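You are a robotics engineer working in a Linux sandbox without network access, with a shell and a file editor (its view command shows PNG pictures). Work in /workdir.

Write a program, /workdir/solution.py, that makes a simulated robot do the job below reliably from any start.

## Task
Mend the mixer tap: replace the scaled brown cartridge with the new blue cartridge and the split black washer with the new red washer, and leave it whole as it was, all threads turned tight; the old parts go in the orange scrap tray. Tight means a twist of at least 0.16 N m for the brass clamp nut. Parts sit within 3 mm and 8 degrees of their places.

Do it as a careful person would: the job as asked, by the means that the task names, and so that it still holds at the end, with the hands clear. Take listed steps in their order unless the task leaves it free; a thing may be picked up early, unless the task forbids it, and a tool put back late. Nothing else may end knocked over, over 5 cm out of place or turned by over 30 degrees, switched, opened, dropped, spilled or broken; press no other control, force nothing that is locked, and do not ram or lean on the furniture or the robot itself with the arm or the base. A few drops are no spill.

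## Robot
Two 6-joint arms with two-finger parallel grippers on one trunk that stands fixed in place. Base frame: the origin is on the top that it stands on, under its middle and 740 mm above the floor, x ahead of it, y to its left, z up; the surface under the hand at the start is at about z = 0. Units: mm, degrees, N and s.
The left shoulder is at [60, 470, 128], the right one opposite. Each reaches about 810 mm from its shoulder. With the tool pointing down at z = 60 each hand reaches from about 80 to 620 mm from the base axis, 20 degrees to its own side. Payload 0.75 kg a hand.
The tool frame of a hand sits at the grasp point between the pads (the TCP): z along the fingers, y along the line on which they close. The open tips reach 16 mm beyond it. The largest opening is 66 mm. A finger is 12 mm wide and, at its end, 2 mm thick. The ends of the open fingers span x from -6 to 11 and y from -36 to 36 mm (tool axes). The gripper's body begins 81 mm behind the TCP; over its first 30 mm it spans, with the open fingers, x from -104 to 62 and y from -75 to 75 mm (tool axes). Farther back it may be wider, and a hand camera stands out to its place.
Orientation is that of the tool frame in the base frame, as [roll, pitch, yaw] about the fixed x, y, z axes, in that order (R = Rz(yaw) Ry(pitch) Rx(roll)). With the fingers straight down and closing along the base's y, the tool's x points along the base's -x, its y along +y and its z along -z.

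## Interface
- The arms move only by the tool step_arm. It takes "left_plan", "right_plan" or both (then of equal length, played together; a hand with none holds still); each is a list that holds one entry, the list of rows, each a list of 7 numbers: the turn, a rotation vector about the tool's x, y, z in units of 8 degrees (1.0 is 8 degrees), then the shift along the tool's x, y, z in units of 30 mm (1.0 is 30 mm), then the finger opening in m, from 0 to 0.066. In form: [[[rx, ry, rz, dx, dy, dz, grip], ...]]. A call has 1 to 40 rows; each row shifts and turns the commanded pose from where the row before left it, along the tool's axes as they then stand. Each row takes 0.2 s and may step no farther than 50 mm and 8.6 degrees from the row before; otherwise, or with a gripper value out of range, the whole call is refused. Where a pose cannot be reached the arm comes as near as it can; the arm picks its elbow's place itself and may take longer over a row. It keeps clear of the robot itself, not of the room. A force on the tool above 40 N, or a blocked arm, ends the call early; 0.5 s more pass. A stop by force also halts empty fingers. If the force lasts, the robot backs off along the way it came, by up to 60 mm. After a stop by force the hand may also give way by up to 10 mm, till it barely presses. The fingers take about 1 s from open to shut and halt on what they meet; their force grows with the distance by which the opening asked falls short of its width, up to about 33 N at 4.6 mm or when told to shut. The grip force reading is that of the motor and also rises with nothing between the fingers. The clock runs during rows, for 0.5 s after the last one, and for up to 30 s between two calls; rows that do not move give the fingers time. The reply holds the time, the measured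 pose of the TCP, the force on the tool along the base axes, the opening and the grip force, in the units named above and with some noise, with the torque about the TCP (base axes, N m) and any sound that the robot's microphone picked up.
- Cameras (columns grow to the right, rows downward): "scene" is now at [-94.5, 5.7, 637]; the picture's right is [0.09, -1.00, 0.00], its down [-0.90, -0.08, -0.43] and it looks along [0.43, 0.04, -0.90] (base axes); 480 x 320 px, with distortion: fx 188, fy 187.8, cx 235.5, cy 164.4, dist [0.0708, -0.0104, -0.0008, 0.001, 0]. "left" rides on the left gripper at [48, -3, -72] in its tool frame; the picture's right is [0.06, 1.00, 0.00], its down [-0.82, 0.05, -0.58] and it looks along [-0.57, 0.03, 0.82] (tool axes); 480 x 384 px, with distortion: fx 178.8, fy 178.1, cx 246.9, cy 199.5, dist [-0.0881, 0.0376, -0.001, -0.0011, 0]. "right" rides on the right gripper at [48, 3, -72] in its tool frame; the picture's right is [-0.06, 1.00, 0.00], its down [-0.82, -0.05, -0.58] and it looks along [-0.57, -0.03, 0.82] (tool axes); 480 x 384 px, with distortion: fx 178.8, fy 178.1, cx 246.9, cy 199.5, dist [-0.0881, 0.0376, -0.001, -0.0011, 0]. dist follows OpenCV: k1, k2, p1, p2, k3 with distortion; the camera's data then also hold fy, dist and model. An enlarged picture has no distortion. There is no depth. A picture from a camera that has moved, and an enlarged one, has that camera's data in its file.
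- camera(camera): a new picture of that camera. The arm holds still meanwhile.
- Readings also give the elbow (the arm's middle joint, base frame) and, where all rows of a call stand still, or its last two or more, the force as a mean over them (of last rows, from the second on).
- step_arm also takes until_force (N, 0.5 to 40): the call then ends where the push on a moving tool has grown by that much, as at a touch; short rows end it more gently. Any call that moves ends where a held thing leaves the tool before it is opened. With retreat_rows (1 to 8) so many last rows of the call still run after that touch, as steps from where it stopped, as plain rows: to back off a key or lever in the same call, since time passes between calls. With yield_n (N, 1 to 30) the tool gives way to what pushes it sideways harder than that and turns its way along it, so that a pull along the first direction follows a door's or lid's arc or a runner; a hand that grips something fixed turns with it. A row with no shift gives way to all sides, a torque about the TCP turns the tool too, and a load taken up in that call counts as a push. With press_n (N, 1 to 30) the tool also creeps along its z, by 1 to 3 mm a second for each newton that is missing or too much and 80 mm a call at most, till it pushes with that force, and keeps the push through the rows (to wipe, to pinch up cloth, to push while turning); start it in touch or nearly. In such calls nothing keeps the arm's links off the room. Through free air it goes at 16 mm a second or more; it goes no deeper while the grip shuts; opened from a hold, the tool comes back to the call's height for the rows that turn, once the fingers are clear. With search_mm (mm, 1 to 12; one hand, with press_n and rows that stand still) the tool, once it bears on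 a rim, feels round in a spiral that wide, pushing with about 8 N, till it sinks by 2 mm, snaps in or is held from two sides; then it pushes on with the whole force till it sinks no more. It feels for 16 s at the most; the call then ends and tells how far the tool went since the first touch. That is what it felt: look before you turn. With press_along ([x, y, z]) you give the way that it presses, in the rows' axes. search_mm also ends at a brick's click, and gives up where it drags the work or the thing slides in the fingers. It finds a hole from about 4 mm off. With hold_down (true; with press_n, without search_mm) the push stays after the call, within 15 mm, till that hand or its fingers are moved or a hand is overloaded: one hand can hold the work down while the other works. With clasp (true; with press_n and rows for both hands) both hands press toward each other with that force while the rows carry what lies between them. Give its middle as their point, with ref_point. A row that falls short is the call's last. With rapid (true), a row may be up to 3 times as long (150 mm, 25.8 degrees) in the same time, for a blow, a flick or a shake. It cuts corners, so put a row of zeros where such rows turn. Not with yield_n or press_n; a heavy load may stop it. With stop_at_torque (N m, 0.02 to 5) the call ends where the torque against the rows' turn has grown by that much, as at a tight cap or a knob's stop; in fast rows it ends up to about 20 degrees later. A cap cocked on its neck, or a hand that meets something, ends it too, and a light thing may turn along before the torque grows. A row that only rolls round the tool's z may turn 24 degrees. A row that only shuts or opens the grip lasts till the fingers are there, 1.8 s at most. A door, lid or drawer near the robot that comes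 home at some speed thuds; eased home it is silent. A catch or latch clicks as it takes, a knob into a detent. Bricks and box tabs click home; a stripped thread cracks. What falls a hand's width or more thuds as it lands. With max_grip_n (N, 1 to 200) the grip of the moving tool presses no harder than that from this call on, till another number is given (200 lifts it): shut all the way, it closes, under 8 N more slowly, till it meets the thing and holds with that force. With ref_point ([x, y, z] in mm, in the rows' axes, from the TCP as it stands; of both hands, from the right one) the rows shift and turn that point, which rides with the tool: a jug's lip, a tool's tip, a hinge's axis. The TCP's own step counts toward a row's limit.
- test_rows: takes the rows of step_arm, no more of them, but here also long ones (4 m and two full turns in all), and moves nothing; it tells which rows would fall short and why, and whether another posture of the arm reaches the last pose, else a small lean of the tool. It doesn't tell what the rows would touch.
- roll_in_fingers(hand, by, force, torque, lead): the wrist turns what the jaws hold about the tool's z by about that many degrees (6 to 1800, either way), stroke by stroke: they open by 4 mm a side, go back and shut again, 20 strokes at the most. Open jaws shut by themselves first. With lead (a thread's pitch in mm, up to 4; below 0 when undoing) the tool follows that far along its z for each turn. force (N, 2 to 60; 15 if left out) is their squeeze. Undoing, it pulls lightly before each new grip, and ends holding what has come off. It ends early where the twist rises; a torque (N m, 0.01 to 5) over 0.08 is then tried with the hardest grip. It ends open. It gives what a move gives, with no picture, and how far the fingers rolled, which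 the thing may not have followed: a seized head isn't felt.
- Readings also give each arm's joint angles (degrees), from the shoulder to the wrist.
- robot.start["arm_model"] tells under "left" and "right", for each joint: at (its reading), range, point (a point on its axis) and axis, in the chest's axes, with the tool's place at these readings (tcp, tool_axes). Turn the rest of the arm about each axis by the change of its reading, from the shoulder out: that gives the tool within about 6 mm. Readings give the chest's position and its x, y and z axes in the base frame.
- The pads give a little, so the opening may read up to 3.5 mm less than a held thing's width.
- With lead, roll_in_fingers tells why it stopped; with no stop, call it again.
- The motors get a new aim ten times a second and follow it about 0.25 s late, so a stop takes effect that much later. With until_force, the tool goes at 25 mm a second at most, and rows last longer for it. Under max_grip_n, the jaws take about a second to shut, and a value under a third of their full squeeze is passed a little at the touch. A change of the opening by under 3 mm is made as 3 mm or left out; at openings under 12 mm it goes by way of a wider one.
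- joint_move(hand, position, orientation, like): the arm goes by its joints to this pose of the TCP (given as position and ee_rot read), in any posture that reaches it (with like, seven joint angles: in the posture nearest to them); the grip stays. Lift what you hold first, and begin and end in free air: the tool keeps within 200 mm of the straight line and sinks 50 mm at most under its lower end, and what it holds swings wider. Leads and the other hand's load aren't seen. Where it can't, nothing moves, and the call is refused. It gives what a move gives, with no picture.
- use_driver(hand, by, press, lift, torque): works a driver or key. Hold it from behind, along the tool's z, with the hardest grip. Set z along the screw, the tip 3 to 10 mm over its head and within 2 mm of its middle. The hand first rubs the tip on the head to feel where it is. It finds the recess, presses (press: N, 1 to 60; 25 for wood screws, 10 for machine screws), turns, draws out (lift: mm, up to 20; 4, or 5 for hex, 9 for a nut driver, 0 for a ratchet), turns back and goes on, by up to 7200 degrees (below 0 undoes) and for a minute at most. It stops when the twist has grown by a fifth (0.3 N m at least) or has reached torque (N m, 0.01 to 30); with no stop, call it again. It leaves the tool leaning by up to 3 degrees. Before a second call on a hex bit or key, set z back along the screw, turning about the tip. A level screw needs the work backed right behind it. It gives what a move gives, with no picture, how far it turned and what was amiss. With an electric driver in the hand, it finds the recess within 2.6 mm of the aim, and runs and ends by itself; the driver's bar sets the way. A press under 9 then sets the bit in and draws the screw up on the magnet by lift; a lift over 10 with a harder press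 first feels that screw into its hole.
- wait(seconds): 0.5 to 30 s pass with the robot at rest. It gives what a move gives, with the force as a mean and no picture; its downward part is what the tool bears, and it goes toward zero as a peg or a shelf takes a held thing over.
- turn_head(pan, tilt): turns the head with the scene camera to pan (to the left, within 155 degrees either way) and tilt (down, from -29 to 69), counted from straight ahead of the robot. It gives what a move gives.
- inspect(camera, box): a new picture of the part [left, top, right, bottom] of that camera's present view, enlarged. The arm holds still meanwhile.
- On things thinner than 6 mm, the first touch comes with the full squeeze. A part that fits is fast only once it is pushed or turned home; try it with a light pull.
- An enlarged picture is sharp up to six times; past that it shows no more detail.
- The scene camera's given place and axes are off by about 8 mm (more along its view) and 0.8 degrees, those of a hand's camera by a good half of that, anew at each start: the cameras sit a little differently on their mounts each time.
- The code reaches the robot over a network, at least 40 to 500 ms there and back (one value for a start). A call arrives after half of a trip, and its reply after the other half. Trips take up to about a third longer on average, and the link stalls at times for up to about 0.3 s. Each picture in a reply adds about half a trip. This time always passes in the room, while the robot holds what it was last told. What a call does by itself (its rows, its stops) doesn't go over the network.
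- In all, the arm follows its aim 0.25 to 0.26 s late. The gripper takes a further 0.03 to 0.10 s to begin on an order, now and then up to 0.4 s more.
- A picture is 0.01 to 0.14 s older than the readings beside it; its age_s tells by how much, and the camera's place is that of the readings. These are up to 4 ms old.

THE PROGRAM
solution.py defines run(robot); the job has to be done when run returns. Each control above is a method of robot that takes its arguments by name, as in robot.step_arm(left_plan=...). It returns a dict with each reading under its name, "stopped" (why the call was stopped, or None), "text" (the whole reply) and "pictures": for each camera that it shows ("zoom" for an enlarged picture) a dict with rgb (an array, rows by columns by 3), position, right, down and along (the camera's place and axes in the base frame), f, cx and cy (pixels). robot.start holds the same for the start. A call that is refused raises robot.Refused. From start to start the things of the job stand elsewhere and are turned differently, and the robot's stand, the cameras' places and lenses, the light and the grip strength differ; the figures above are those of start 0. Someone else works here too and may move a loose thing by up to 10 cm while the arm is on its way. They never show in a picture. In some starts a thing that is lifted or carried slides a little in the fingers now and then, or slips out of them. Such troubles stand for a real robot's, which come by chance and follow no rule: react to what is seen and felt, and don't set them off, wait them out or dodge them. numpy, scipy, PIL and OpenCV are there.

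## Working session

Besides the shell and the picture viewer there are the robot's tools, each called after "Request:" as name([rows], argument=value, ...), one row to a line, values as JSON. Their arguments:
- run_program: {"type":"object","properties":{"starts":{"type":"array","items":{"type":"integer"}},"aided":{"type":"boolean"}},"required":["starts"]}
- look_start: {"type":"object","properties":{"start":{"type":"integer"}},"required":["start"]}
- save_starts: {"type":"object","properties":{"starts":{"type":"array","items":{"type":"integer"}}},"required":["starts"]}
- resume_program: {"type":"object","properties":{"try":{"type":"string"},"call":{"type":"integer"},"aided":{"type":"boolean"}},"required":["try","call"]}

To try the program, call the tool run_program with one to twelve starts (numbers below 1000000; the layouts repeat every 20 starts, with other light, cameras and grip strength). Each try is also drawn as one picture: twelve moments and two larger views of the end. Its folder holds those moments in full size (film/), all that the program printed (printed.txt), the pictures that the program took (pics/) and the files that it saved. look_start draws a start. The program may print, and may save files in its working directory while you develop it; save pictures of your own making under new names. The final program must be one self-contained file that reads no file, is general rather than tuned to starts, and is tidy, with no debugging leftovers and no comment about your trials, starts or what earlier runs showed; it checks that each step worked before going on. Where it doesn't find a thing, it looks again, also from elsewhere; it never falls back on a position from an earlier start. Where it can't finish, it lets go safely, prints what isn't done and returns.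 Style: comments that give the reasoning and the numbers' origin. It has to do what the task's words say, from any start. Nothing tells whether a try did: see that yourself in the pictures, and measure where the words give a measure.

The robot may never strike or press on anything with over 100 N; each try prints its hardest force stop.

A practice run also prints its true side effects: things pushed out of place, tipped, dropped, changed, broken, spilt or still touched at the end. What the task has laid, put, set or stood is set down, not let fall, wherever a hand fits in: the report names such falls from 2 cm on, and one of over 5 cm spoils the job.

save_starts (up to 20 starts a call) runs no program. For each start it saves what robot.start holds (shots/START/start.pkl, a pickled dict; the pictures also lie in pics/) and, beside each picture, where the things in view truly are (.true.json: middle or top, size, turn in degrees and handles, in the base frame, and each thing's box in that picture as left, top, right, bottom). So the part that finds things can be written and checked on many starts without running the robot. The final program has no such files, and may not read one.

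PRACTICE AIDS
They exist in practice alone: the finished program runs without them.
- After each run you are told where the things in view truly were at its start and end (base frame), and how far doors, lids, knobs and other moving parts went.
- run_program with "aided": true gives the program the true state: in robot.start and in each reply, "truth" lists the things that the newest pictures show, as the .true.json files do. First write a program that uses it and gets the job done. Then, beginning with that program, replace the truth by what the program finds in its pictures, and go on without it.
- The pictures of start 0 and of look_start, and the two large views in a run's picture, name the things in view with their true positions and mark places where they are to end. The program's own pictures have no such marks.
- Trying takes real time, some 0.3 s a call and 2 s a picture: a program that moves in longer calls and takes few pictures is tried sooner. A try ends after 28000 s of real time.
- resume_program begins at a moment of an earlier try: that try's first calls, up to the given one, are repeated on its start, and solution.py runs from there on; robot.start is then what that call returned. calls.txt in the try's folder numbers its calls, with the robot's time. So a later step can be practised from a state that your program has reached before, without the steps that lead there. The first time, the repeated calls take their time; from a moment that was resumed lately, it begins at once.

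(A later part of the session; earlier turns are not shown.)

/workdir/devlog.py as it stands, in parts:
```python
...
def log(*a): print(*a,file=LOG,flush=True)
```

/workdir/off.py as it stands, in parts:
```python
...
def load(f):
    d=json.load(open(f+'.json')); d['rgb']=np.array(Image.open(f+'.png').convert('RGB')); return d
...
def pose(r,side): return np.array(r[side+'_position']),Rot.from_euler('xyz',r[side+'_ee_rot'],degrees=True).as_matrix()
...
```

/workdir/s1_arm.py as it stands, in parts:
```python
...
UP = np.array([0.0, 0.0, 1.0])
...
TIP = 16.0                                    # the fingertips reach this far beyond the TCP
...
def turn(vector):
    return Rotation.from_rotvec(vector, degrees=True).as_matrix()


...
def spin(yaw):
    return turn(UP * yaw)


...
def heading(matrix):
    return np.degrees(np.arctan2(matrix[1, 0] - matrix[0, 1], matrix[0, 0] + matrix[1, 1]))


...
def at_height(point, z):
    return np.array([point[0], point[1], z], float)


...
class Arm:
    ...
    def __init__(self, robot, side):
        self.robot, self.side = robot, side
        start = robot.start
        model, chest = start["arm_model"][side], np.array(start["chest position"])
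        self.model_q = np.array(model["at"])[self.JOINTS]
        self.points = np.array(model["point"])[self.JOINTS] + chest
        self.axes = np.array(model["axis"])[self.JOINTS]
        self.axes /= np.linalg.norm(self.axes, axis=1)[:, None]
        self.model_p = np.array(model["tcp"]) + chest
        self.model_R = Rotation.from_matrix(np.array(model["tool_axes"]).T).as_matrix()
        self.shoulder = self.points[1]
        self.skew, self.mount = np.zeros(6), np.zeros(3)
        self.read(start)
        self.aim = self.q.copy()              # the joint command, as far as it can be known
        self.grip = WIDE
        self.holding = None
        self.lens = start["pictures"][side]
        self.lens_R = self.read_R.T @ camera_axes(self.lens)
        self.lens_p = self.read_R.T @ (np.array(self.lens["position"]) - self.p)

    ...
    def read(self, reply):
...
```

Request:
run_program(starts=[101,104,105,107,108,112,114,116,118,119], aided=true)

```text
start 101: the program ran to its end; ended at 31 s after 33 calls; force stops 0; side effects: none; picture: runs/023_start101/film.png
truly, at the start (base frame, mm): new blue cartridge middle [91.0, -143.0, 41.0], turned 93.0 degrees; new red washer middle [246.0, -264.0, 4.0], turned 54.0 degrees; chrome shroud middle [330.0, -100.0, 108.0], turned -90.0 degrees; mixer handle middle [299.0, -100.0, 145.0], turned -90.0 degrees; scrap tray top [215.0, 119.0, 4.0], turned -61.0 degrees; leaflet middle [545.0, -69.0, 133.0], turned -99.0 degrees
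truly, at the end (base frame, mm): new blue cartridge middle [91.0, -143.0, 41.0], turned 93.0 degrees; new red washer middle [246.0, -264.0, 4.0], turned 54.0 degrees; chrome shroud middle [330.0, -100.0, 108.0], turned -90.0 degrees; mixer handle middle [299.0, -100.0, 145.0], turned -90.0 degrees; scrap tray top [215.0, 119.0, 4.0], turned -61.0 degrees; leaflet middle [545.0, -69.0, 133.0], turned -99.0 degrees; orange scrap tray middle [215.0, 119.0, 13.0], turned -61.0 degrees

start 104: the program ran to its end; ended at 39 s after 34 calls; force stops 0; side effects: none; picture: runs/023_start104/film.png
truly, at the start (base frame, mm): new blue cartridge middle [245.0, -234.0, 41.0], turned 122.0 degrees; new red washer middle [323.0, -104.0, 4.0], turned -51.0 degrees; chrome shroud middle [330.0, 50.0, 108.0], turned -90.0 degrees; mixer handle middle [300.0, 50.0, 145.0], turned -90.0 degrees; scrap tray top [180.0, 213.0, 4.0], turned -63.0 degrees; orange scrap tray middle [180.0, 213.0, 13.0], turned -63.0 degrees; leaflet middle [577.0, 112.0, 133.0], turned -110.0 degrees
truly, at the end (base frame, mm): new blue cartridge middle [245.0, -234.0, 41.0], turned 122.0 degrees; new red washer middle [323.0, -104.0, 4.0], turned -51.0 degrees; chrome shroud middle [330.0, 50.0, 108.0], turned -90.0 degrees; mixer handle middle [300.0, 50.0, 145.0], turned -90.0 degrees; scrap tray top [180.0, 213.0, 4.0], turned -63.0 degrees; leaflet middle [577.0, 112.0, 133.0], turned -110.0 degrees; orange scrap tray middle [180.0, 213.0, 13.0], turned -63.0 degrees

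start 105: the program ran to its end; ended at 28 s after 34 calls; force stops 0; side effects: none; picture: runs/023_start105/film.png
truly, at the start (base frame, mm): new blue cartridge middle [101.0, -144.0, 41.0], turned 82.0 degrees; new red washer middle [373.0, -112.0, 4.0], turned -155.0 degrees; chrome shroud middle [330.0, 0.0, 108.0], turned -90.0 degrees; mixer handle middle [299.0, 0.0, 145.0], turned -90.0 degrees; scrap tray top [176.0, 138.0, 4.0], turned -69.0 degrees; orange scrap tray middle [176.0, 138.0, 13.0], turned -69.0 degrees; leaflet middle [529.0, 85.0, 133.0], turned -89.0 degrees
truly, at the end (base frame, mm): new blue cartridge middle [101.0, -144.0, 41.0], turned 82.0 degrees; new red washer middle [373.0, -112.0, 4.0], turned -155.0 degrees; chrome shroud middle [330.0, 0.0, 108.0], turned -90.0 degrees; mixer handle middle [299.0, 0.0, 145.0], turned -90.0 degrees; scrap tray top [176.0, 138.0, 4.0], turned -69.0 degrees; leaflet middle [529.0, 85.0, 133.0], turned -89.0 degrees; orange scrap tray middle [176.0, 138.0, 13.0], turned -69.0 degrees

start 107: the program ran to its end; ended at 30 s after 34 calls; force stops 0; side effects: none; picture: runs/023_start107/film.png
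truly, at the start (base frame, mm): new blue cartridge middle [237.0, 75.0, 41.0], turned 101.0 degrees; new red washer middle [76.0, -253.0, 4.0], turned 8.0 degrees; chrome shroud middle [180.0, -50.0, 108.0], turned -90.0 degrees; mixer handle middle [149.0, -50.0, 145.0], turned -90.0 degrees; scrap tray top [193.0, 217.0, 4.0], turned -125.0 degrees; leaflet middle [412.0, -37.0, 133.0], turned -94.0 degrees; orange scrap tray middle [193.0, 217.0, 13.0], turned -125.0 degrees
truly, at the end (base frame, mm): new blue cartridge middle [237.0, 75.0, 41.0], turned 101.0 degrees; new red washer middle [76.0, -253.0, 4.0], turned 8.0 degrees; chrome shroud middle [180.0, -50.0, 108.0], turned -90.0 degrees; mixer handle middle [149.0, -50.0, 145.0], turned -90.0 degrees; scrap tray top [193.0, 217.0, 4.0], turned -125.0 degrees; leaflet middle [412.0, -37.0, 133.0], turned -94.0 degrees; orange scrap tray middle [193.0, 217.0, 13.0], turned -125.0 degrees

start 108: the program ran to its end; ended at 26 s after 33 calls; force stops 0; side effects: none; picture: runs/023_start108/film.png
truly, at the start (base frame, mm): new blue cartridge middle [416.0, -177.0, 41.0], turned 123.0 degrees; new red washer middle [278.0, -239.0, 4.0], turned -155.0 degrees; chrome shroud middle [330.0, -100.0, 108.0], turned -90.0 degrees; mixer handle middle [299.0, -100.0, 145.0], turned -90.0 degrees; scrap tray top [287.0, 160.0, 4.0], turned -74.0 degrees; leaflet middle [670.0, -227.0, 133.0], turned -92.0 degrees; orange scrap tray middle [287.0, 160.0, 13.0], turned -74.0 degrees
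truly, at the end (base frame, mm): new blue cartridge middle [416.0, -177.0, 41.0], turned 123.0 degrees; new red washer middle [278.0, -239.0, 4.0], turned -155.0 degrees; chrome shroud middle [330.0, -100.0, 108.0], turned -90.0 degrees; mixer handle middle [299.0, -100.0, 145.0], turned -90.0 degrees; scrap tray top [287.0, 160.0, 4.0], turned -74.0 degrees; orange scrap tray middle [287.0, 160.0, 13.0], turned -74.0 degrees; leaflet middle [670.0, -227.0, 133.0], turned -92.0 degrees

start 112: the program ran to its end; ended at 36 s after 35 calls; force stops 0; side effects: none; picture: runs/023_start112/film.png
truly, at the start (base frame, mm): new blue cartridge middle [61.0, -126.0, 41.0], turned -164.0 degrees; new red washer middle [80.0, -29.0, 4.0], turned 107.0 degrees; chrome shroud middle [230.0, 0.0, 108.0], turned -90.0 degrees; mixer handle middle [199.0, 0.0, 145.0], turned -90.0 degrees; scrap tray top [163.0, 278.0, 4.0], turned -80.0 degrees; leaflet middle [433.0, -40.0, 133.0], turned -99.0 degrees; orange scrap tray middle [163.0, 278.0, 13.0], turned -80.0 degrees
truly, at the end (base frame, mm): new blue cartridge middle [61.0, -126.0, 41.0], turned -164.0 degrees; new red washer middle [80.0, -29.0, 4.0], turned 107.0 degrees; chrome shroud middle [230.0, 0.0, 108.0], turned -90.0 degrees; mixer handle middle [199.0, 0.0, 145.0], turned -90.0 degrees; scrap tray top [163.0, 278.0, 4.0], turned -80.0 degrees; leaflet middle [433.0, -40.0, 133.0], turned -99.0 degrees; orange scrap tray middle [163.0, 278.0, 13.0], turned -80.0 degrees

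start 114: the program ran to its end; ended at 31 s after 33 calls; force stops 0; side effects: none; picture: runs/023_start114/film.png
truly, at the start (base frame, mm): new blue cartridge middle [234.0, -266.0, 41.0], turned 173.0 degrees; new red washer middle [269.0, -368.0, 4.0], turned -87.0 degrees; chrome shroud middle [230.0, -100.0, 108.0], turned -90.0 degrees; mixer handle middle [199.0, -100.0, 145.0], turned -90.0 degrees; scrap tray top [112.0, 204.0, 4.0], turned -67.0 degrees; leaflet middle [428.0, -218.0, 133.0], turned -86.0 degrees
truly, at the end (base frame, mm): new blue cartridge middle [234.0, -266.0, 41.0], turned 173.0 degrees; new red washer middle [269.0, -368.0, 4.0], turned -87.0 degrees; chrome shroud middle [230.0, -100.0, 108.0], turned -90.0 degrees; mixer handle middle [199.0, -100.0, 145.0], turned -90.0 degrees; scrap tray top [112.0, 204.0, 4.0], turned -67.0 degrees; leaflet middle [428.0, -218.0, 133.0], turned -86.0 degrees; orange scrap tray middle [112.0, 204.0, 13.0], turned -67.0 degrees

start 116: the program ran to its end; ended at 28 s after 34 calls; force stops 0; side effects: none; picture: runs/023_start116/film.png
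truly, at the start (base frame, mm): new blue cartridge middle [181.0, -334.0, 41.0], turned -21.0 degrees; new red washer middle [279.0, -288.0, 4.0], turned -41.0 degrees; chrome shroud middle [330.0, -100.0, 108.0], turned -90.0 degrees; mixer handle middle [299.0, -100.0, 145.0], turned -90.0 degrees; scrap tray top [178.0, 145.0, 4.0], turned -89.0 degrees; leaflet middle [555.0, -196.0, 133.0], turned -102.0 degrees
truly, at the end (base frame, mm): new blue cartridge middle [181.0, -334.0, 41.0], turned -21.0 degrees; new red washer middle [279.0, -288.0, 4.0], turned -41.0 degrees; chrome shroud middle [330.0, -100.0, 108.0], turned -90.0 degrees; mixer handle middle [299.0, -100.0, 145.0], turned -90.0 degrees; scrap tray top [178.0, 145.0, 4.0], turned -89.0 degrees; leaflet middle [555.0, -196.0, 133.0], turned -102.0 degrees; orange scrap tray middle [178.0, 145.0, 13.0], turned -89.0 degrees

start 118: the program ran to its end; ended at 30 s after 34 calls; force stops 0; side effects: none; picture: runs/023_start118/film.png
truly, at the start (base frame, mm): new blue cartridge middle [320.0, -150.0, 41.0], turned 13.0 degrees; new red washer middle [440.0, 58.0, 4.0], turned -19.0 degrees; chrome shroud middle [330.0, 0.0, 108.0], turned -90.0 degrees; mixer handle middle [299.0, 0.0, 145.0], turned -90.0 degrees; scrap tray top [212.0, 212.0, 4.0], turned -98.0 degrees; orange scrap tray middle [212.0, 212.0, 13.0], turned -98.0 degrees; leaflet middle [636.0, 20.0, 133.0], turned -84.0 degrees
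truly, at the end (base frame, mm): new blue cartridge middle [320.0, -150.0, 41.0], turned 13.0 degrees; new red washer middle [440.0, 58.0, 4.0], turned -19.0 degrees; chrome shroud middle [330.0, 0.0, 108.0], turned -90.0 degrees; mixer handle middle [299.0, 0.0, 145.0], turned -90.0 degrees; scrap tray top [212.0, 212.0, 4.0], turned -98.0 degrees; orange scrap tray middle [212.0, 212.0, 13.0], turned -98.0 degrees; leaflet middle [636.0, 20.0, 133.0], turned -84.0 degrees

start 119: the program ran to its end; ended at 29 s after 35 calls; force stops 0; side effects: none; picture: runs/023_start119/film.png
truly, at the start (base frame, mm): new blue cartridge middle [264.0, -272.0, 41.0], turned 30.0 degrees; new red washer middle [133.0, -232.0, 4.0], turned -43.0 degrees; chrome shroud middle [280.0, -100.0, 108.0], turned -90.0 degrees; mixer handle middle [249.0, -100.0, 145.0], turned -90.0 degrees; scrap tray top [205.0, 215.0, 4.0], turned -111.0 degrees; orange scrap tray middle [205.0, 215.0, 13.0], turned -111.0 degrees; leaflet middle [533.0, -76.0, 133.0], turned -71.0 degrees
truly, at the end (base frame, mm): new blue cartridge middle [264.0, -272.0, 41.0], turned 30.0 degrees; new red washer middle [133.0, -232.0, 4.0], turned -43.0 degrees; chrome shroud middle [280.0, -100.0, 108.0], turned -90.0 degrees; mixer handle middle [249.0, -100.0, 145.0], turned -90.0 degrees; scrap tray top [205.0, 215.0, 4.0], turned -111.0 degrees; orange scrap tray middle [205.0, 215.0, 13.0], turned -111.0 degrees; leaflet middle [533.0, -76.0, 133.0], turned -71.0 degrees
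```

```bash
cd /workdir; python - <<'E'
import glob,pickle,numpy as np,cv2
rows=[]
for f in sorted(glob.glob('runs/023*/d.pkl')):
    d=pickle.load(open(f,'rb'));ims=[d['wide']['rgb'],d['leftf'][0]['v']['rgb'],d['dots'][0]['v']['rgb'],d['plate']['v']['rgb']]
    rows.append(np.hstack([cv2.resize(np.uint8(i),(int(i.shape[1]*170/i.shape[0]),170),interpolation=cv2.INTER_AREA) for i in ims]))
M=np.vstack([np.hstack(rows[i:i+2]) for i in range(0,len(rows)-1,2)]);cv2.imwrite('/tmp/m.png',M[...,::-1])
E
```

```text
(no output)
```

View /tmp/m.png

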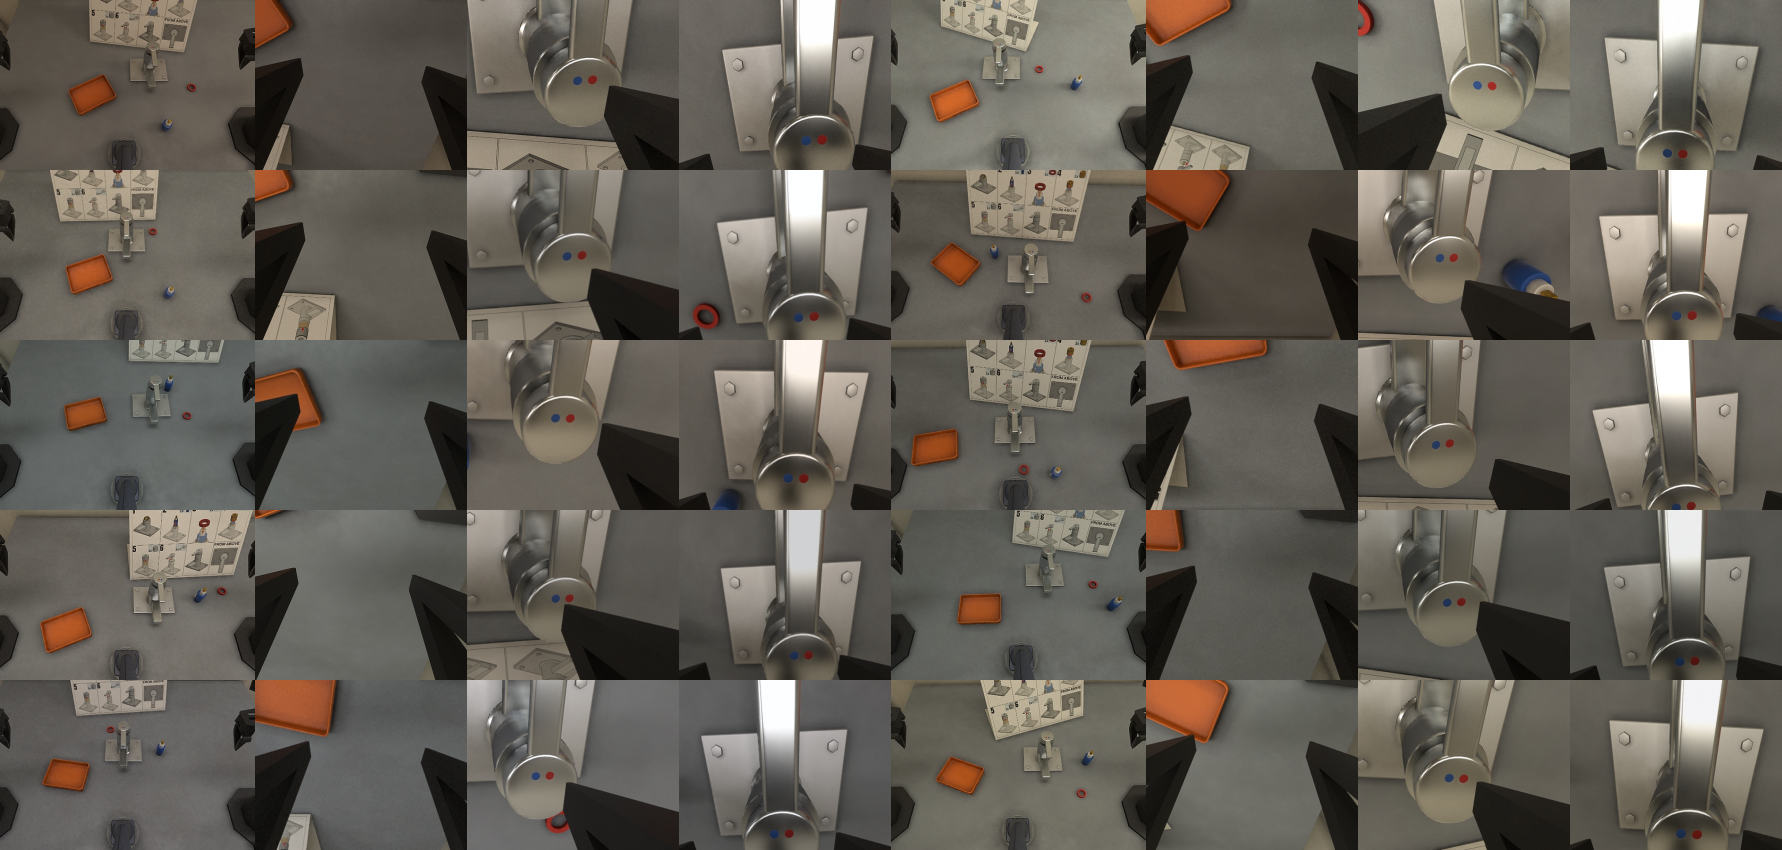

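```bash
cd /workdir && python - <<'E'
import glob,pickle,numpy as np,cv2
d=pickle.load(open('runs/023_start104/d.pkl','rb'))
ims=[]
for s in('right','left'):
  row=[]
  for k in range(3):
    v=d[s+'f'][k]['v'];im=np.uint8(np.clip((v['rgb']/255)**.5*330,0,255));p,R,op,q=v['hand']
    for x in(-6,0,6):
      for sy in(-1,1):
        for z in(16,0):
          l=(p+R@[x,sy*op/2,z]-v['p'])@v['R'];u=v['centre']+v['f']*l[:2]/l[2];cv2.circle(im,tuple(np.round(u).astype(int)),2,(255,0,0) if x>0 else (0,255,0),-1)
    row.append(im);print(op)
  ims.append(np.hstack(row))
cv2.imwrite('/tmp/m.png',np.vstack(ims)[...,::-1])
E
```

```text
66.1
39.9
0.0
66.1
39.9
0.0
```

View /tmp/m.png

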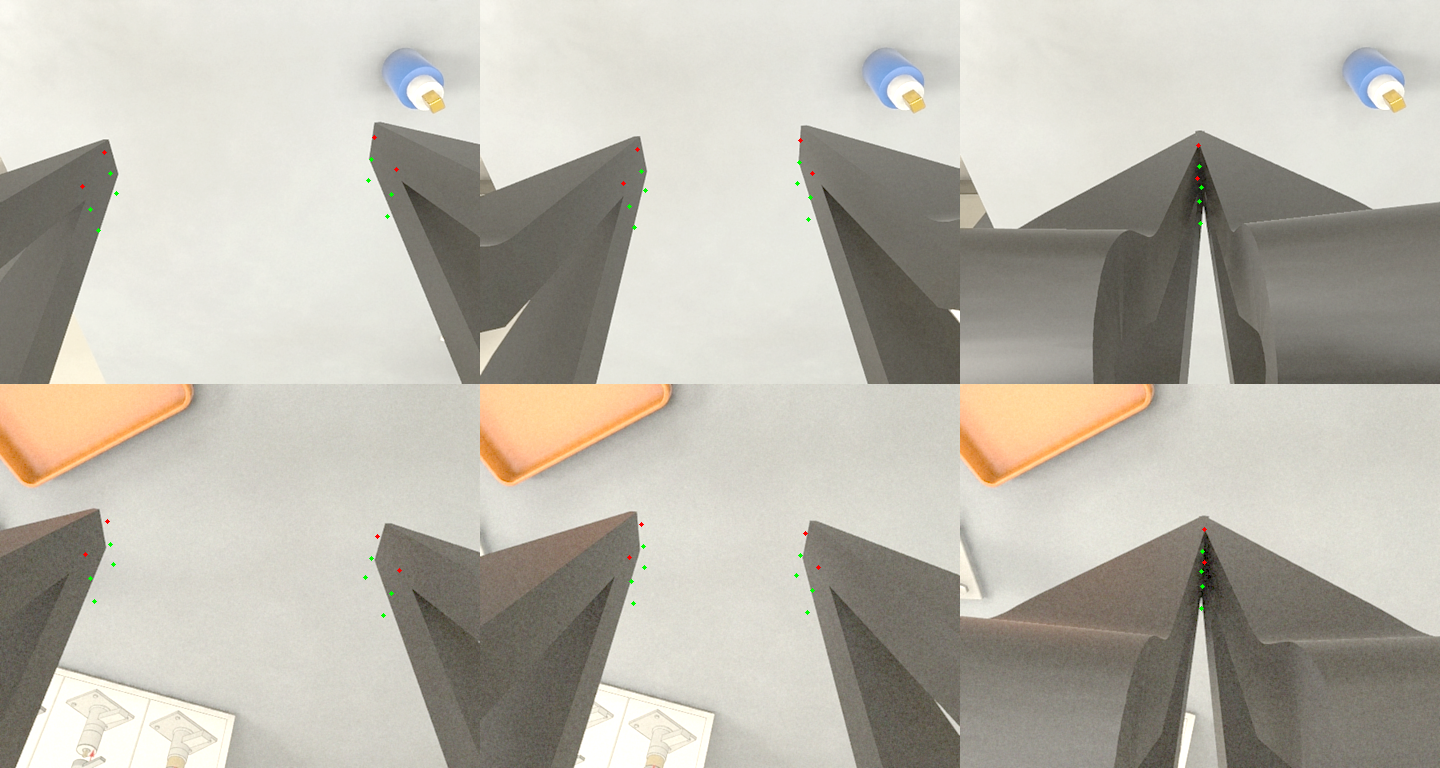

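```bash
cd /workdir && cat > s2_view.py <<'E'
# ---------------------------------------------------------------------------------------------
# Seeing: outlines of known shapes are fitted to the edges in a picture
# ---------------------------------------------------------------------------------------------

def camera_axes(picture):
    axes = np.array([picture["right"], picture["down"], picture["along"]], float).T
    return Rotation.from_matrix(axes).as_matrix()


def frame(lens, R, p, points):
    """The box of a camera's view that holds the points, in that view's proportions."""
    height, width = lens["rgb"].shape[:2]
    if points is None:
        return [0, 0, width, height]
    local = (np.asarray(points, float) - p) @ R
    flat = local[:, :2] / np.maximum(local[:, 2:], 10.0)
    r2 = np.minimum((flat ** 2).sum(1, keepdims=True), 2.0)
    flat = flat * (1 + lens["dist"][0] * r2 + lens["dist"][1] * r2 ** 2)
    size = np.array([width, height], float)
    pixels = np.clip(flat * lens["f"] + [lens["cx"], lens["cy"]], 0, size)
    part = size * np.clip((np.ptp(pixels, axis=0) / size).max(), 1 / 6, 1)   # sharp up to 6 times
    corner = np.clip((pixels.min(0) + pixels.max(0) - part) / 2, 0, size - part)
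    return [int(value) for value in np.r_[corner, corner + part]]


def block(centre, half, low, high):
    return np.array([[centre[0] + x, centre[1] + y, z]
                     for x in (-half, half) for y in (-half, half) for z in (low, high)])


# Weights of red, green and blue that make a colour stand out from grey.
TINTS = {"red": (1.0, -1.0, 0.0), "blue": (-1.0, 0.0, 1.0), "brass": (0.5, 0.5, -1.0),
         "orange": (1.0, 0.0, -1.0)}


class View:
    """An enlarged picture (these have no distortion) with its camera's axes R and place p."""

    def __init__(self, picture, R, p, arm=None):
        self.rgb = picture["rgb"].astype(np.float32)
        self.f, self.centre = picture["f"], np.array([picture["cx"], picture["cy"]])
        self.R, self.p = R, p
        self.size = np.array(self.rgb.shape[1::-1])
        self.hand = None if arm is None else (arm.p, arm.R, arm.opening, arm.q)
        self.layers = {}

    def project(self, points):
        local = (points - self.p) @ self.R
        return self.centre + self.f * local[..., :2] / np.maximum(local[..., 2:], 1.0)

    def rays(self, pixels):
        flat = (np.atleast_2d(pixels) - self.centre) / self.f
        return np.c_[flat, np.ones(len(flat))] @ self.R.T

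    def on_level(self, pixels, z):
        rays = self.rays(pixels)
        return self.p + rays * ((z - self.p[2]) / rays[:, 2:])

    def scale(self, point):
        """Pixels per mm at a point."""
        return self.f / max((point - self.p) @ self.R[:, 2], 10.0)

    def layer(self, tint, blur=1.0):
        """How much of a tint each pixel has, whatever the light; grey is 0.

        "light", "dark" and "any" (an edge of either sense) go by the logarithm of the brightness.
        """
        if (tint, blur) not in self.layers:
            rgb = cv2.GaussianBlur(self.rgb, (0, 0), 0.8)
            if tint in TINTS:
                # Most of any picture is grey table or steel, which gives the colour of the light.
                cast = np.median((rgb / (rgb.mean(2, keepdims=True) + 1)).reshape(-1, 3)[::7], 0)
                rgb = rgb / np.clip(cast, 0.8, 1.2)
                value = rgb @ np.float32(TINTS[tint]) / (rgb.mean(2) * 2 + 25)
            else:
                value = np.log(rgb.mean(2) + 15) * (-0.6 if tint == "dark" else 0.6)
            self.layers[tint, blur] = cv2.GaussianBlur(value.astype(np.float32), (0, 0), blur)
        return self.layers[tint, blur]

    def sample(self, layer, pixels):
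        return map_coordinates(layer, [pixels[..., 1], pixels[..., 0]], order=1, mode="nearest")

    def shows(self, points):
        """Which points lie in the picture and not behind a finger."""
        pixels = self.project(points)
        seen = ((pixels > 3) & (pixels < self.size - 4)).all(1)
        if self.hand is not None:
            p, R, opening, _ = self.hand
            along = np.linspace(0, 1, 60)[:, None, None]
            x, y, z = np.moveaxis((points + along * (self.p - points) - p) @ R, -1, 0)
            back, out = TIP + 2 - z, np.abs(y) - opening / 2
            # A finger is a wedge that widens backwards from its tip.
            seen &= ~((back > 0) & (np.abs(x - PAD_X) < 7 + 0.4 * back)
                      & (out > 0.8) & (out < 5 + 0.6 * back)).any(0)
        return seen

    def blobs(self, tint, level, least):
        """(middle, area, pixels) of each patch of a tint that has at least so many pixels."""
        count, labels, stats, middles = cv2.connectedComponentsWithStats(
            (self.layer(tint, 0.5) > level).astype(np.uint8))
        return [(middles[k], stats[k, 4], np.argwhere(labels == k)[:, ::-1])
                for k in range(1, count) if stats[k, 4] >= least]


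class Shape:
    """The edges of a thing in its own frame: origin under its middle, z up.

    tubes: (radius, low, high, tint, marked), a radius below 0 for a bore. The rims and flanks
        that bound the tint are used; marked adds the crease at the top as an edge of either sense.
    lines: (from, to, outward, tint).   discs: (middle, radius, tint), flat and facing up.
    solids: (bore radius, radius, low, high), whatever may hide an edge.
    """

    def __init__(self, tubes=(), lines=(), discs=(), solids=(), spacing=1.2):
        self.tubes, self.lines, self.discs, self.solids = tubes, lines, discs, solids
        self.spacing = spacing

    def around(self, radius):
        turns = np.linspace(0, 2 * np.pi, max(24, int(6.3 * abs(radius) / self.spacing)), False)
        return np.c_[np.cos(turns), np.sin(turns), 0 * turns]

    def outline(self, eye):
        """Points, tangents, outward directions and tints of the edges that are seen from eye."""
        found = []

        def add(points, tangents, outward, tint):
            found.append((points, np.broadcast_to(tangents, points.shape),
                          np.broadcast_to(outward, points.shape), np.full(len(points), tint, "U6")))

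        def line(a, b, outward, tint):
            a, b = np.array(a, float), np.array(b, float)
            count = max(3, int(np.linalg.norm(b - a) / self.spacing))
            add(a + ((np.arange(count) + 0.5) / count)[:, None] * (b - a), b - a, outward, tint)

        for radius, low, high, tint, marked in self.tubes:
            ring = self.around(radius)
            wall, along = ring * np.sign(radius), np.cross(UP, ring)
            rim = ring * abs(radius)
            facing = ((eye - rim) * wall).sum(1) > 0
            add(rim[~facing] + UP * high, along[~facing], wall[~facing], tint)
            if marked:
                add(rim[facing] + UP * high, along[facing], wall[facing], "any")
            if high > low:
                add(rim[facing] + UP * low, along[facing], wall[facing], tint)
            distance = np.hypot(eye[0], eye[1])
            if radius > 0 and high - low > 4 and distance > radius:
                for sense in (-1, 1):
                    out = spin(sense * np.degrees(np.arccos(radius / distance))) @ at_height(
                        eye / distance, 0)
                    line(out * radius + UP * low, out * radius + UP * high, out, tint)
        for a, b, outward, tint in self.lines:
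            line(a, b, np.array(outward, float), tint)
        for middle, radius, tint in self.discs:
            ring = self.around(radius)
            add(np.array(middle) + ring * radius, np.cross(UP, ring), ring, tint)
        points, tangents, outward, tints = (np.concatenate(part) for part in zip(*found))
        sight = (eye - points) / np.linalg.norm(eye - points, axis=1)[:, None]
        path = points + np.arange(1.0, 200.0, 1.0)[:, None, None] * sight
        across, height = np.hypot(path[..., 0], path[..., 1]), path[..., 2]
        seen = np.ones(len(points), bool)
        for bore, radius, low, high in self.solids:
            seen &= ~((across >= bore + 0.3 * (bore > 0)) & (across < radius - 0.3)
                      & (height > low + 0.3) & (height < high - 0.3)).any(0)
        return points[seen], tangents[seen], outward[seen], tints[seen]


class Pose:
    """Where a thing is. match is the share of its outline that was found there."""

    def __init__(self, p, R=None, match=0.0):
        self.p, self.R, self.match = np.array(p, float), np.eye(3) if R is None else R, match

    def __call__(self, points):
        return self.p + np.asarray(points, float) @ self.R.T

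    @property
    def yaw(self):
        return heading(self.R)

    @property
    def tilt(self):
        return np.degrees(np.arccos(np.clip(self.R[2, 2], -1, 1)))


def visible_edges(view, shape, pose):
    """A shape's edge points (in its own frame), with pixels, outward normals and tints."""
    points, tangents, outward, tints = shape.outline((view.p - pose.p) @ pose.R)
    pixels = view.project(pose(points))
    along = view.project(pose(points + 0.01 * tangents)) - pixels
    normals = along[:, ::-1] * [1, -1] / (np.linalg.norm(along, axis=1)[:, None] + 1e-12)
    normals *= np.sign(((view.project(pose(points + 0.01 * outward)) - pixels) * normals).sum(1))[:, None]
    seen = view.shows(pose(points))
    return points[seen], pixels[seen], normals[seen], tints[seen]


def contrast(view, pixels, normals, tints, blur, gap):
    """How much the tint falls outwards across each edge point; pixels is (..., points, 2)."""
    result = np.zeros(pixels.shape[:-1], np.float32)
    for tint in set(tints):
        own, layer = tints == tint, view.layer(tint, blur)
        here, step = pixels[..., own, :], normals[own] * gap
        fall = view.sample(layer, here - step) - view.sample(layer, here + step)
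        result[..., own] = np.abs(fall) if tint == "any" else fall
    return result


def search(view, shape, pose, reach, heights=(0,), yaws=(0,)):
    """The pose within reach of this one, sideways, at which the outline stands out best."""
    scale = view.scale(pose.p)
    step = max(reach / 22, 1.2 / scale)
    grid = np.arange(-reach, reach + step / 2, step)
    shifts = np.array([[x, y, z] for x in grid for y in grid for z in heights
                       if np.hypot(x, y) <= reach + step / 2])
    blur = round(max(1.0, 0.6 * step * scale), 1)
    best = (-np.inf, pose)
    for yaw in yaws:
        turned = Pose(pose.p, spin(yaw) @ pose.R)
        points, _, normals, tints = visible_edges(view, shape, turned)
        if len(points) < 10:
            continue
        some = slice(None, None, len(points) // 110 + 1)
        pixels = view.project(turned(points[some]) + shifts[:, None])
        fall = contrast(view, pixels, normals[some], tints[some], blur, blur)
        score = (np.sign(fall) * np.sqrt(np.minimum(np.abs(fall), 0.12))).mean(1)
        if score.max() > best[0]:
            best = (score.max(), Pose(pose.p + shifts[score.argmax()], turned.R))
    return best[1]


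def fit(view, shape, pose, shift, tilt, yaw=0.01, axes=np.eye(3), reaches=(2.5, 1.2, 0.6, 0.5)):
    """Draws the outline onto the nearest edges, looking less far (mm) each round.

    shift, tilt and yaw say how far pose is expected to be off, along and about the given axes.
    """
    spread = np.r_[np.broadcast_to(shift, 3), np.broadcast_to(tilt, 2), yaw]
    scale = view.scale(pose.p + pose.R[:, 2] * max([0] + [tube[2] for tube in shape.tubes]) / 2)

    def moved(change):
        return Pose(pose.p + axes @ (change * spread)[:3], turn(axes @ (change * spread)[3:]) @ pose.R)

    change, match = np.zeros(6), 0.0
    for reach in reaches:
        points, pixels, normals, tints = visible_edges(view, shape, moved(change))
        span = max(reach * scale, 2.0)
        steps = np.arange(-span - 0.5, span + 0.75, 0.5)
        fall = contrast(view, pixels + steps[:, None, None] * normals, normals, tints, 0.6, 1.2)
        peak = np.clip((fall * (1 - 0.4 * (steps[:, None] / span) ** 2)).argmax(0), 1, len(steps) - 2)
        before, top, after = (fall[peak + k, np.arange(len(points))] for k in (-1, 0, 1))
        offset = steps[peak] + np.clip(0.25 * (before - after)
                                       / np.minimum(before - 2 * top + after, -1e-6), -1, 1)
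        clear = (top > 0.02) & (np.abs(offset) < span)
        if clear.sum() < 10:
            return Pose(pose.p, pose.R)
        edge, weight = (pixels + offset[:, None] * normals)[clear], np.minimum(top[clear] / 0.08, 1)
        soft = max(0.7, span / 4)

        def misfit(trial):
            return ((view.project(moved(trial)(points[clear])) - edge) * normals[clear]).sum(1)

        def cost(trial):
            off = misfit(trial)
            return np.r_[np.sign(off) * soft * np.sqrt(weight * np.log1p((off / soft) ** 2)), 2 * trial]

        change = least_squares(cost, change, method="lm", xtol=1e-4, ftol=1e-4).x
        match = (np.abs(misfit(change)) < max(1.0, 0.3 * scale)).sum() / len(points)
    result = moved(change)
    result.match = match
    return result


E
cat > dv.py <<'E'
# offline helpers on top of the solution's sources
import glob,pickle,json,sys,os
exec(open('/workdir/s1_arm.py').read())
PAD_X=4.5
exec(open('/workdir/s2_view.py').read())
if os.path.exists('/workdir/s3_parts.py'):exec(open('/workdir/s3_parts.py').read())
np.set_printoptions(precision=2,suppress=True,linewidth=220,floatmode='fixed')
def mk(d):
    v=View(dict(rgb=d['rgb'],f=d['f'],cx=d['centre'][0],cy=d['centre'][1]),d['R'],d['p']);v.hand=d['hand'];return v
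def scene(p): return View(p,camera_axes(p),np.array(p['position'],float))
def draw(v,shape=None,pose=None,gamma=.7,text='',k=1):
    im=np.uint8(np.clip((v.rgb/255)**gamma*255,0,255))
    if k!=1:im=cv2.resize(im,None,fx=k,fy=k,interpolation=cv2.INTER_CUBIC)
    im=np.ascontiguousarray(im)
    if shape is not None:
        for s,p in zip(*((shape,pose) if isinstance(shape,list) else ([shape],[pose]))):
            _,px,n,t=visible_edges(v,s,p)
            for u,tt in zip(px,t):cv2.circle(im,tuple(np.round(((u+.5)*k-.5)*8).astype(int)),6,(255,255,0) if tt=='any' else (0,255,0),-1,cv2.LINE_AA,3)
    if text:cv2.putText(im,text,(3,16),0,.55,(0,255,255),1,cv2.LINE_AA)
    return im
def sheet(ims,cols,scale=1.,out='/tmp/m.png'):
    h=max(i.shape[0] for i in ims);w=max(i.shape[1] for i in ims);M=np.zeros((h*((len(ims)+cols-1)//cols),w*cols,3),np.uint8)
    for k,i in enumerate(ims):M[k//cols*h:k//cols*h+i.shape[0],k%cols*w:k%cols*w+i.shape[1]]=i
    cv2.imwrite(out,cv2.resize(M,None,fx=scale,fy=scale,interpolation=cv2.INTER_AREA)[...,::-1])
E
cat > b1.py <<'E'
from dv import *
def fshape(op,m):
    L=[]
    for s in(-1,1):
        h=op/2+m[0]
        L+=[((m[1]-1,s*h,16),(m[2]+1,s*h,16),(0,-s,0),'dark'),
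            ((m[2]-m[3]*2,s*h,14),(m[2]-m[3]*36,s*h,-20),(-1,-s,0),'dark'),
            ((m[1]+m[4]*2,s*(h+m[6]+m[5]*2),14),(m[1]+m[4]*20,s*(h+m[6]+m[5]*20),-4),(1,0,0),'dark')]
    return Shape(lines=L,spacing=.7)
V=[]
for f in sorted(glob.glob('runs/023*/d.pkl')):
    d=pickle.load(open(f,'rb'))
    for s in('left','right'):V.append([mk(d[s+'f'][k]['v']) for k in(0,1)])
m=np.array([0,10,0,.35,.3,.35,1.5])
for it in range(3):
    O=[];ims=[]
    for i,vs in enumerate(V):
        for v in vs:
            p,R,op,q=v.hand;sh=fshape(op,m);P=search(v,sh,Pose(p,R),8,heights=(-4,0,4));P=fit(v,sh,P,5,.5,.5)
            pts,px,n,t=visible_edges(v,sh,P);st=np.arange(-8,8.1,.25);c=contrast(v,px+st[:,None,None]*n,n,t,.6,1.2);e=px+st[c.argmax(0)][:,None]*n;ok=c.max(0)>.05
            allp=sh.outline(np.array([48,0,-72.]))[0];idx=[np.abs(allp-a).sum(1).argmin() for a in pts]
            # parametrise by (line, fraction)
            li=[];fr=[]
            for a in pts:
                best=min((np.linalg.norm(np.cross(a-l[0],np.subtract(l[1],l[0])))/np.linalg.norm(np.subtract(l[1],l[0])),k) for k,l in enumerate(sh.lines))[1];l=sh.lines[best];li.append(best);fr.append(np.linalg.norm(a-l[0])/np.linalg.norm(np.subtract(l[1],l[0])))
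            O.append((i,v,np.array(li)[ok],np.array(fr)[ok],e[ok],n[ok],(P.p-p)@R,P.match))
            if i<3:ims.append(draw(v,sh,P,.5))
    def res(x):
        out=[]
        for i,v,li,fr,e,n,*_ in O:
            p,R,op,q=v.hand;L=fshape(op,x[:7]).lines;A=np.array([l[0] for l in L])[li];B=np.array([l[1] for l in L])[li];g=x[7+6*i:][:6]
            out.append(((v.project(p+((A+fr[:,None]*(B-A))@turn(g[3:]).T+g[:3])@R.T)-e)*n).sum(1))
        return np.r_[np.concatenate(out),x[7:]*np.tile([.4]*3+[3]*3,len(V))]
    o=least_squares(res,np.r_[m,np.concatenate([np.r_[O[2*i][6],0,0,0] for i in range(len(V))])],loss='soft_l1',f_scale=.5,max_nfev=8);m=o.x[:7]
    print(m,np.median(np.abs(o.fun)),np.mean([b[7] for b in O]))
G=o.x[7:].reshape(-1,6);print(G.mean(0),G.std(0));print(np.array([O[2*i][6]-O[2*i+1][6] for i in range(len(V))]).std(0),np.array([O[2*i][6]-O[2*i+1][6] for i in range(len(V))]).mean(0),min(b[7] for b in O))
sheet(ims,3)
E
time python b1.py
```

```text
[-0.10 10.09 -1.53  0.18  0.31  0.24  1.51] 2.0290788382207845 0.21727018241409918
[ 0.40  7.72 -2.26  0.17  0.77 -1.51  1.29] 0.5838329625392675 0.6650509076538753
[ 0.94  8.09 -3.06  0.17  0.35 -0.57  1.48] 0.5814056515695725 0.3646202197238798
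[ 1.01 -0.44  1.61  0.15 -0.03 -0.16] [2.31 2.65 3.70 1.06 0.37 0.43]
[1.01 0.45 2.65] [-1.61  0.09  0.24] 0.15286624203821655
real	0m17.027s
user	0m19.181s
sys	0m0.396s
```

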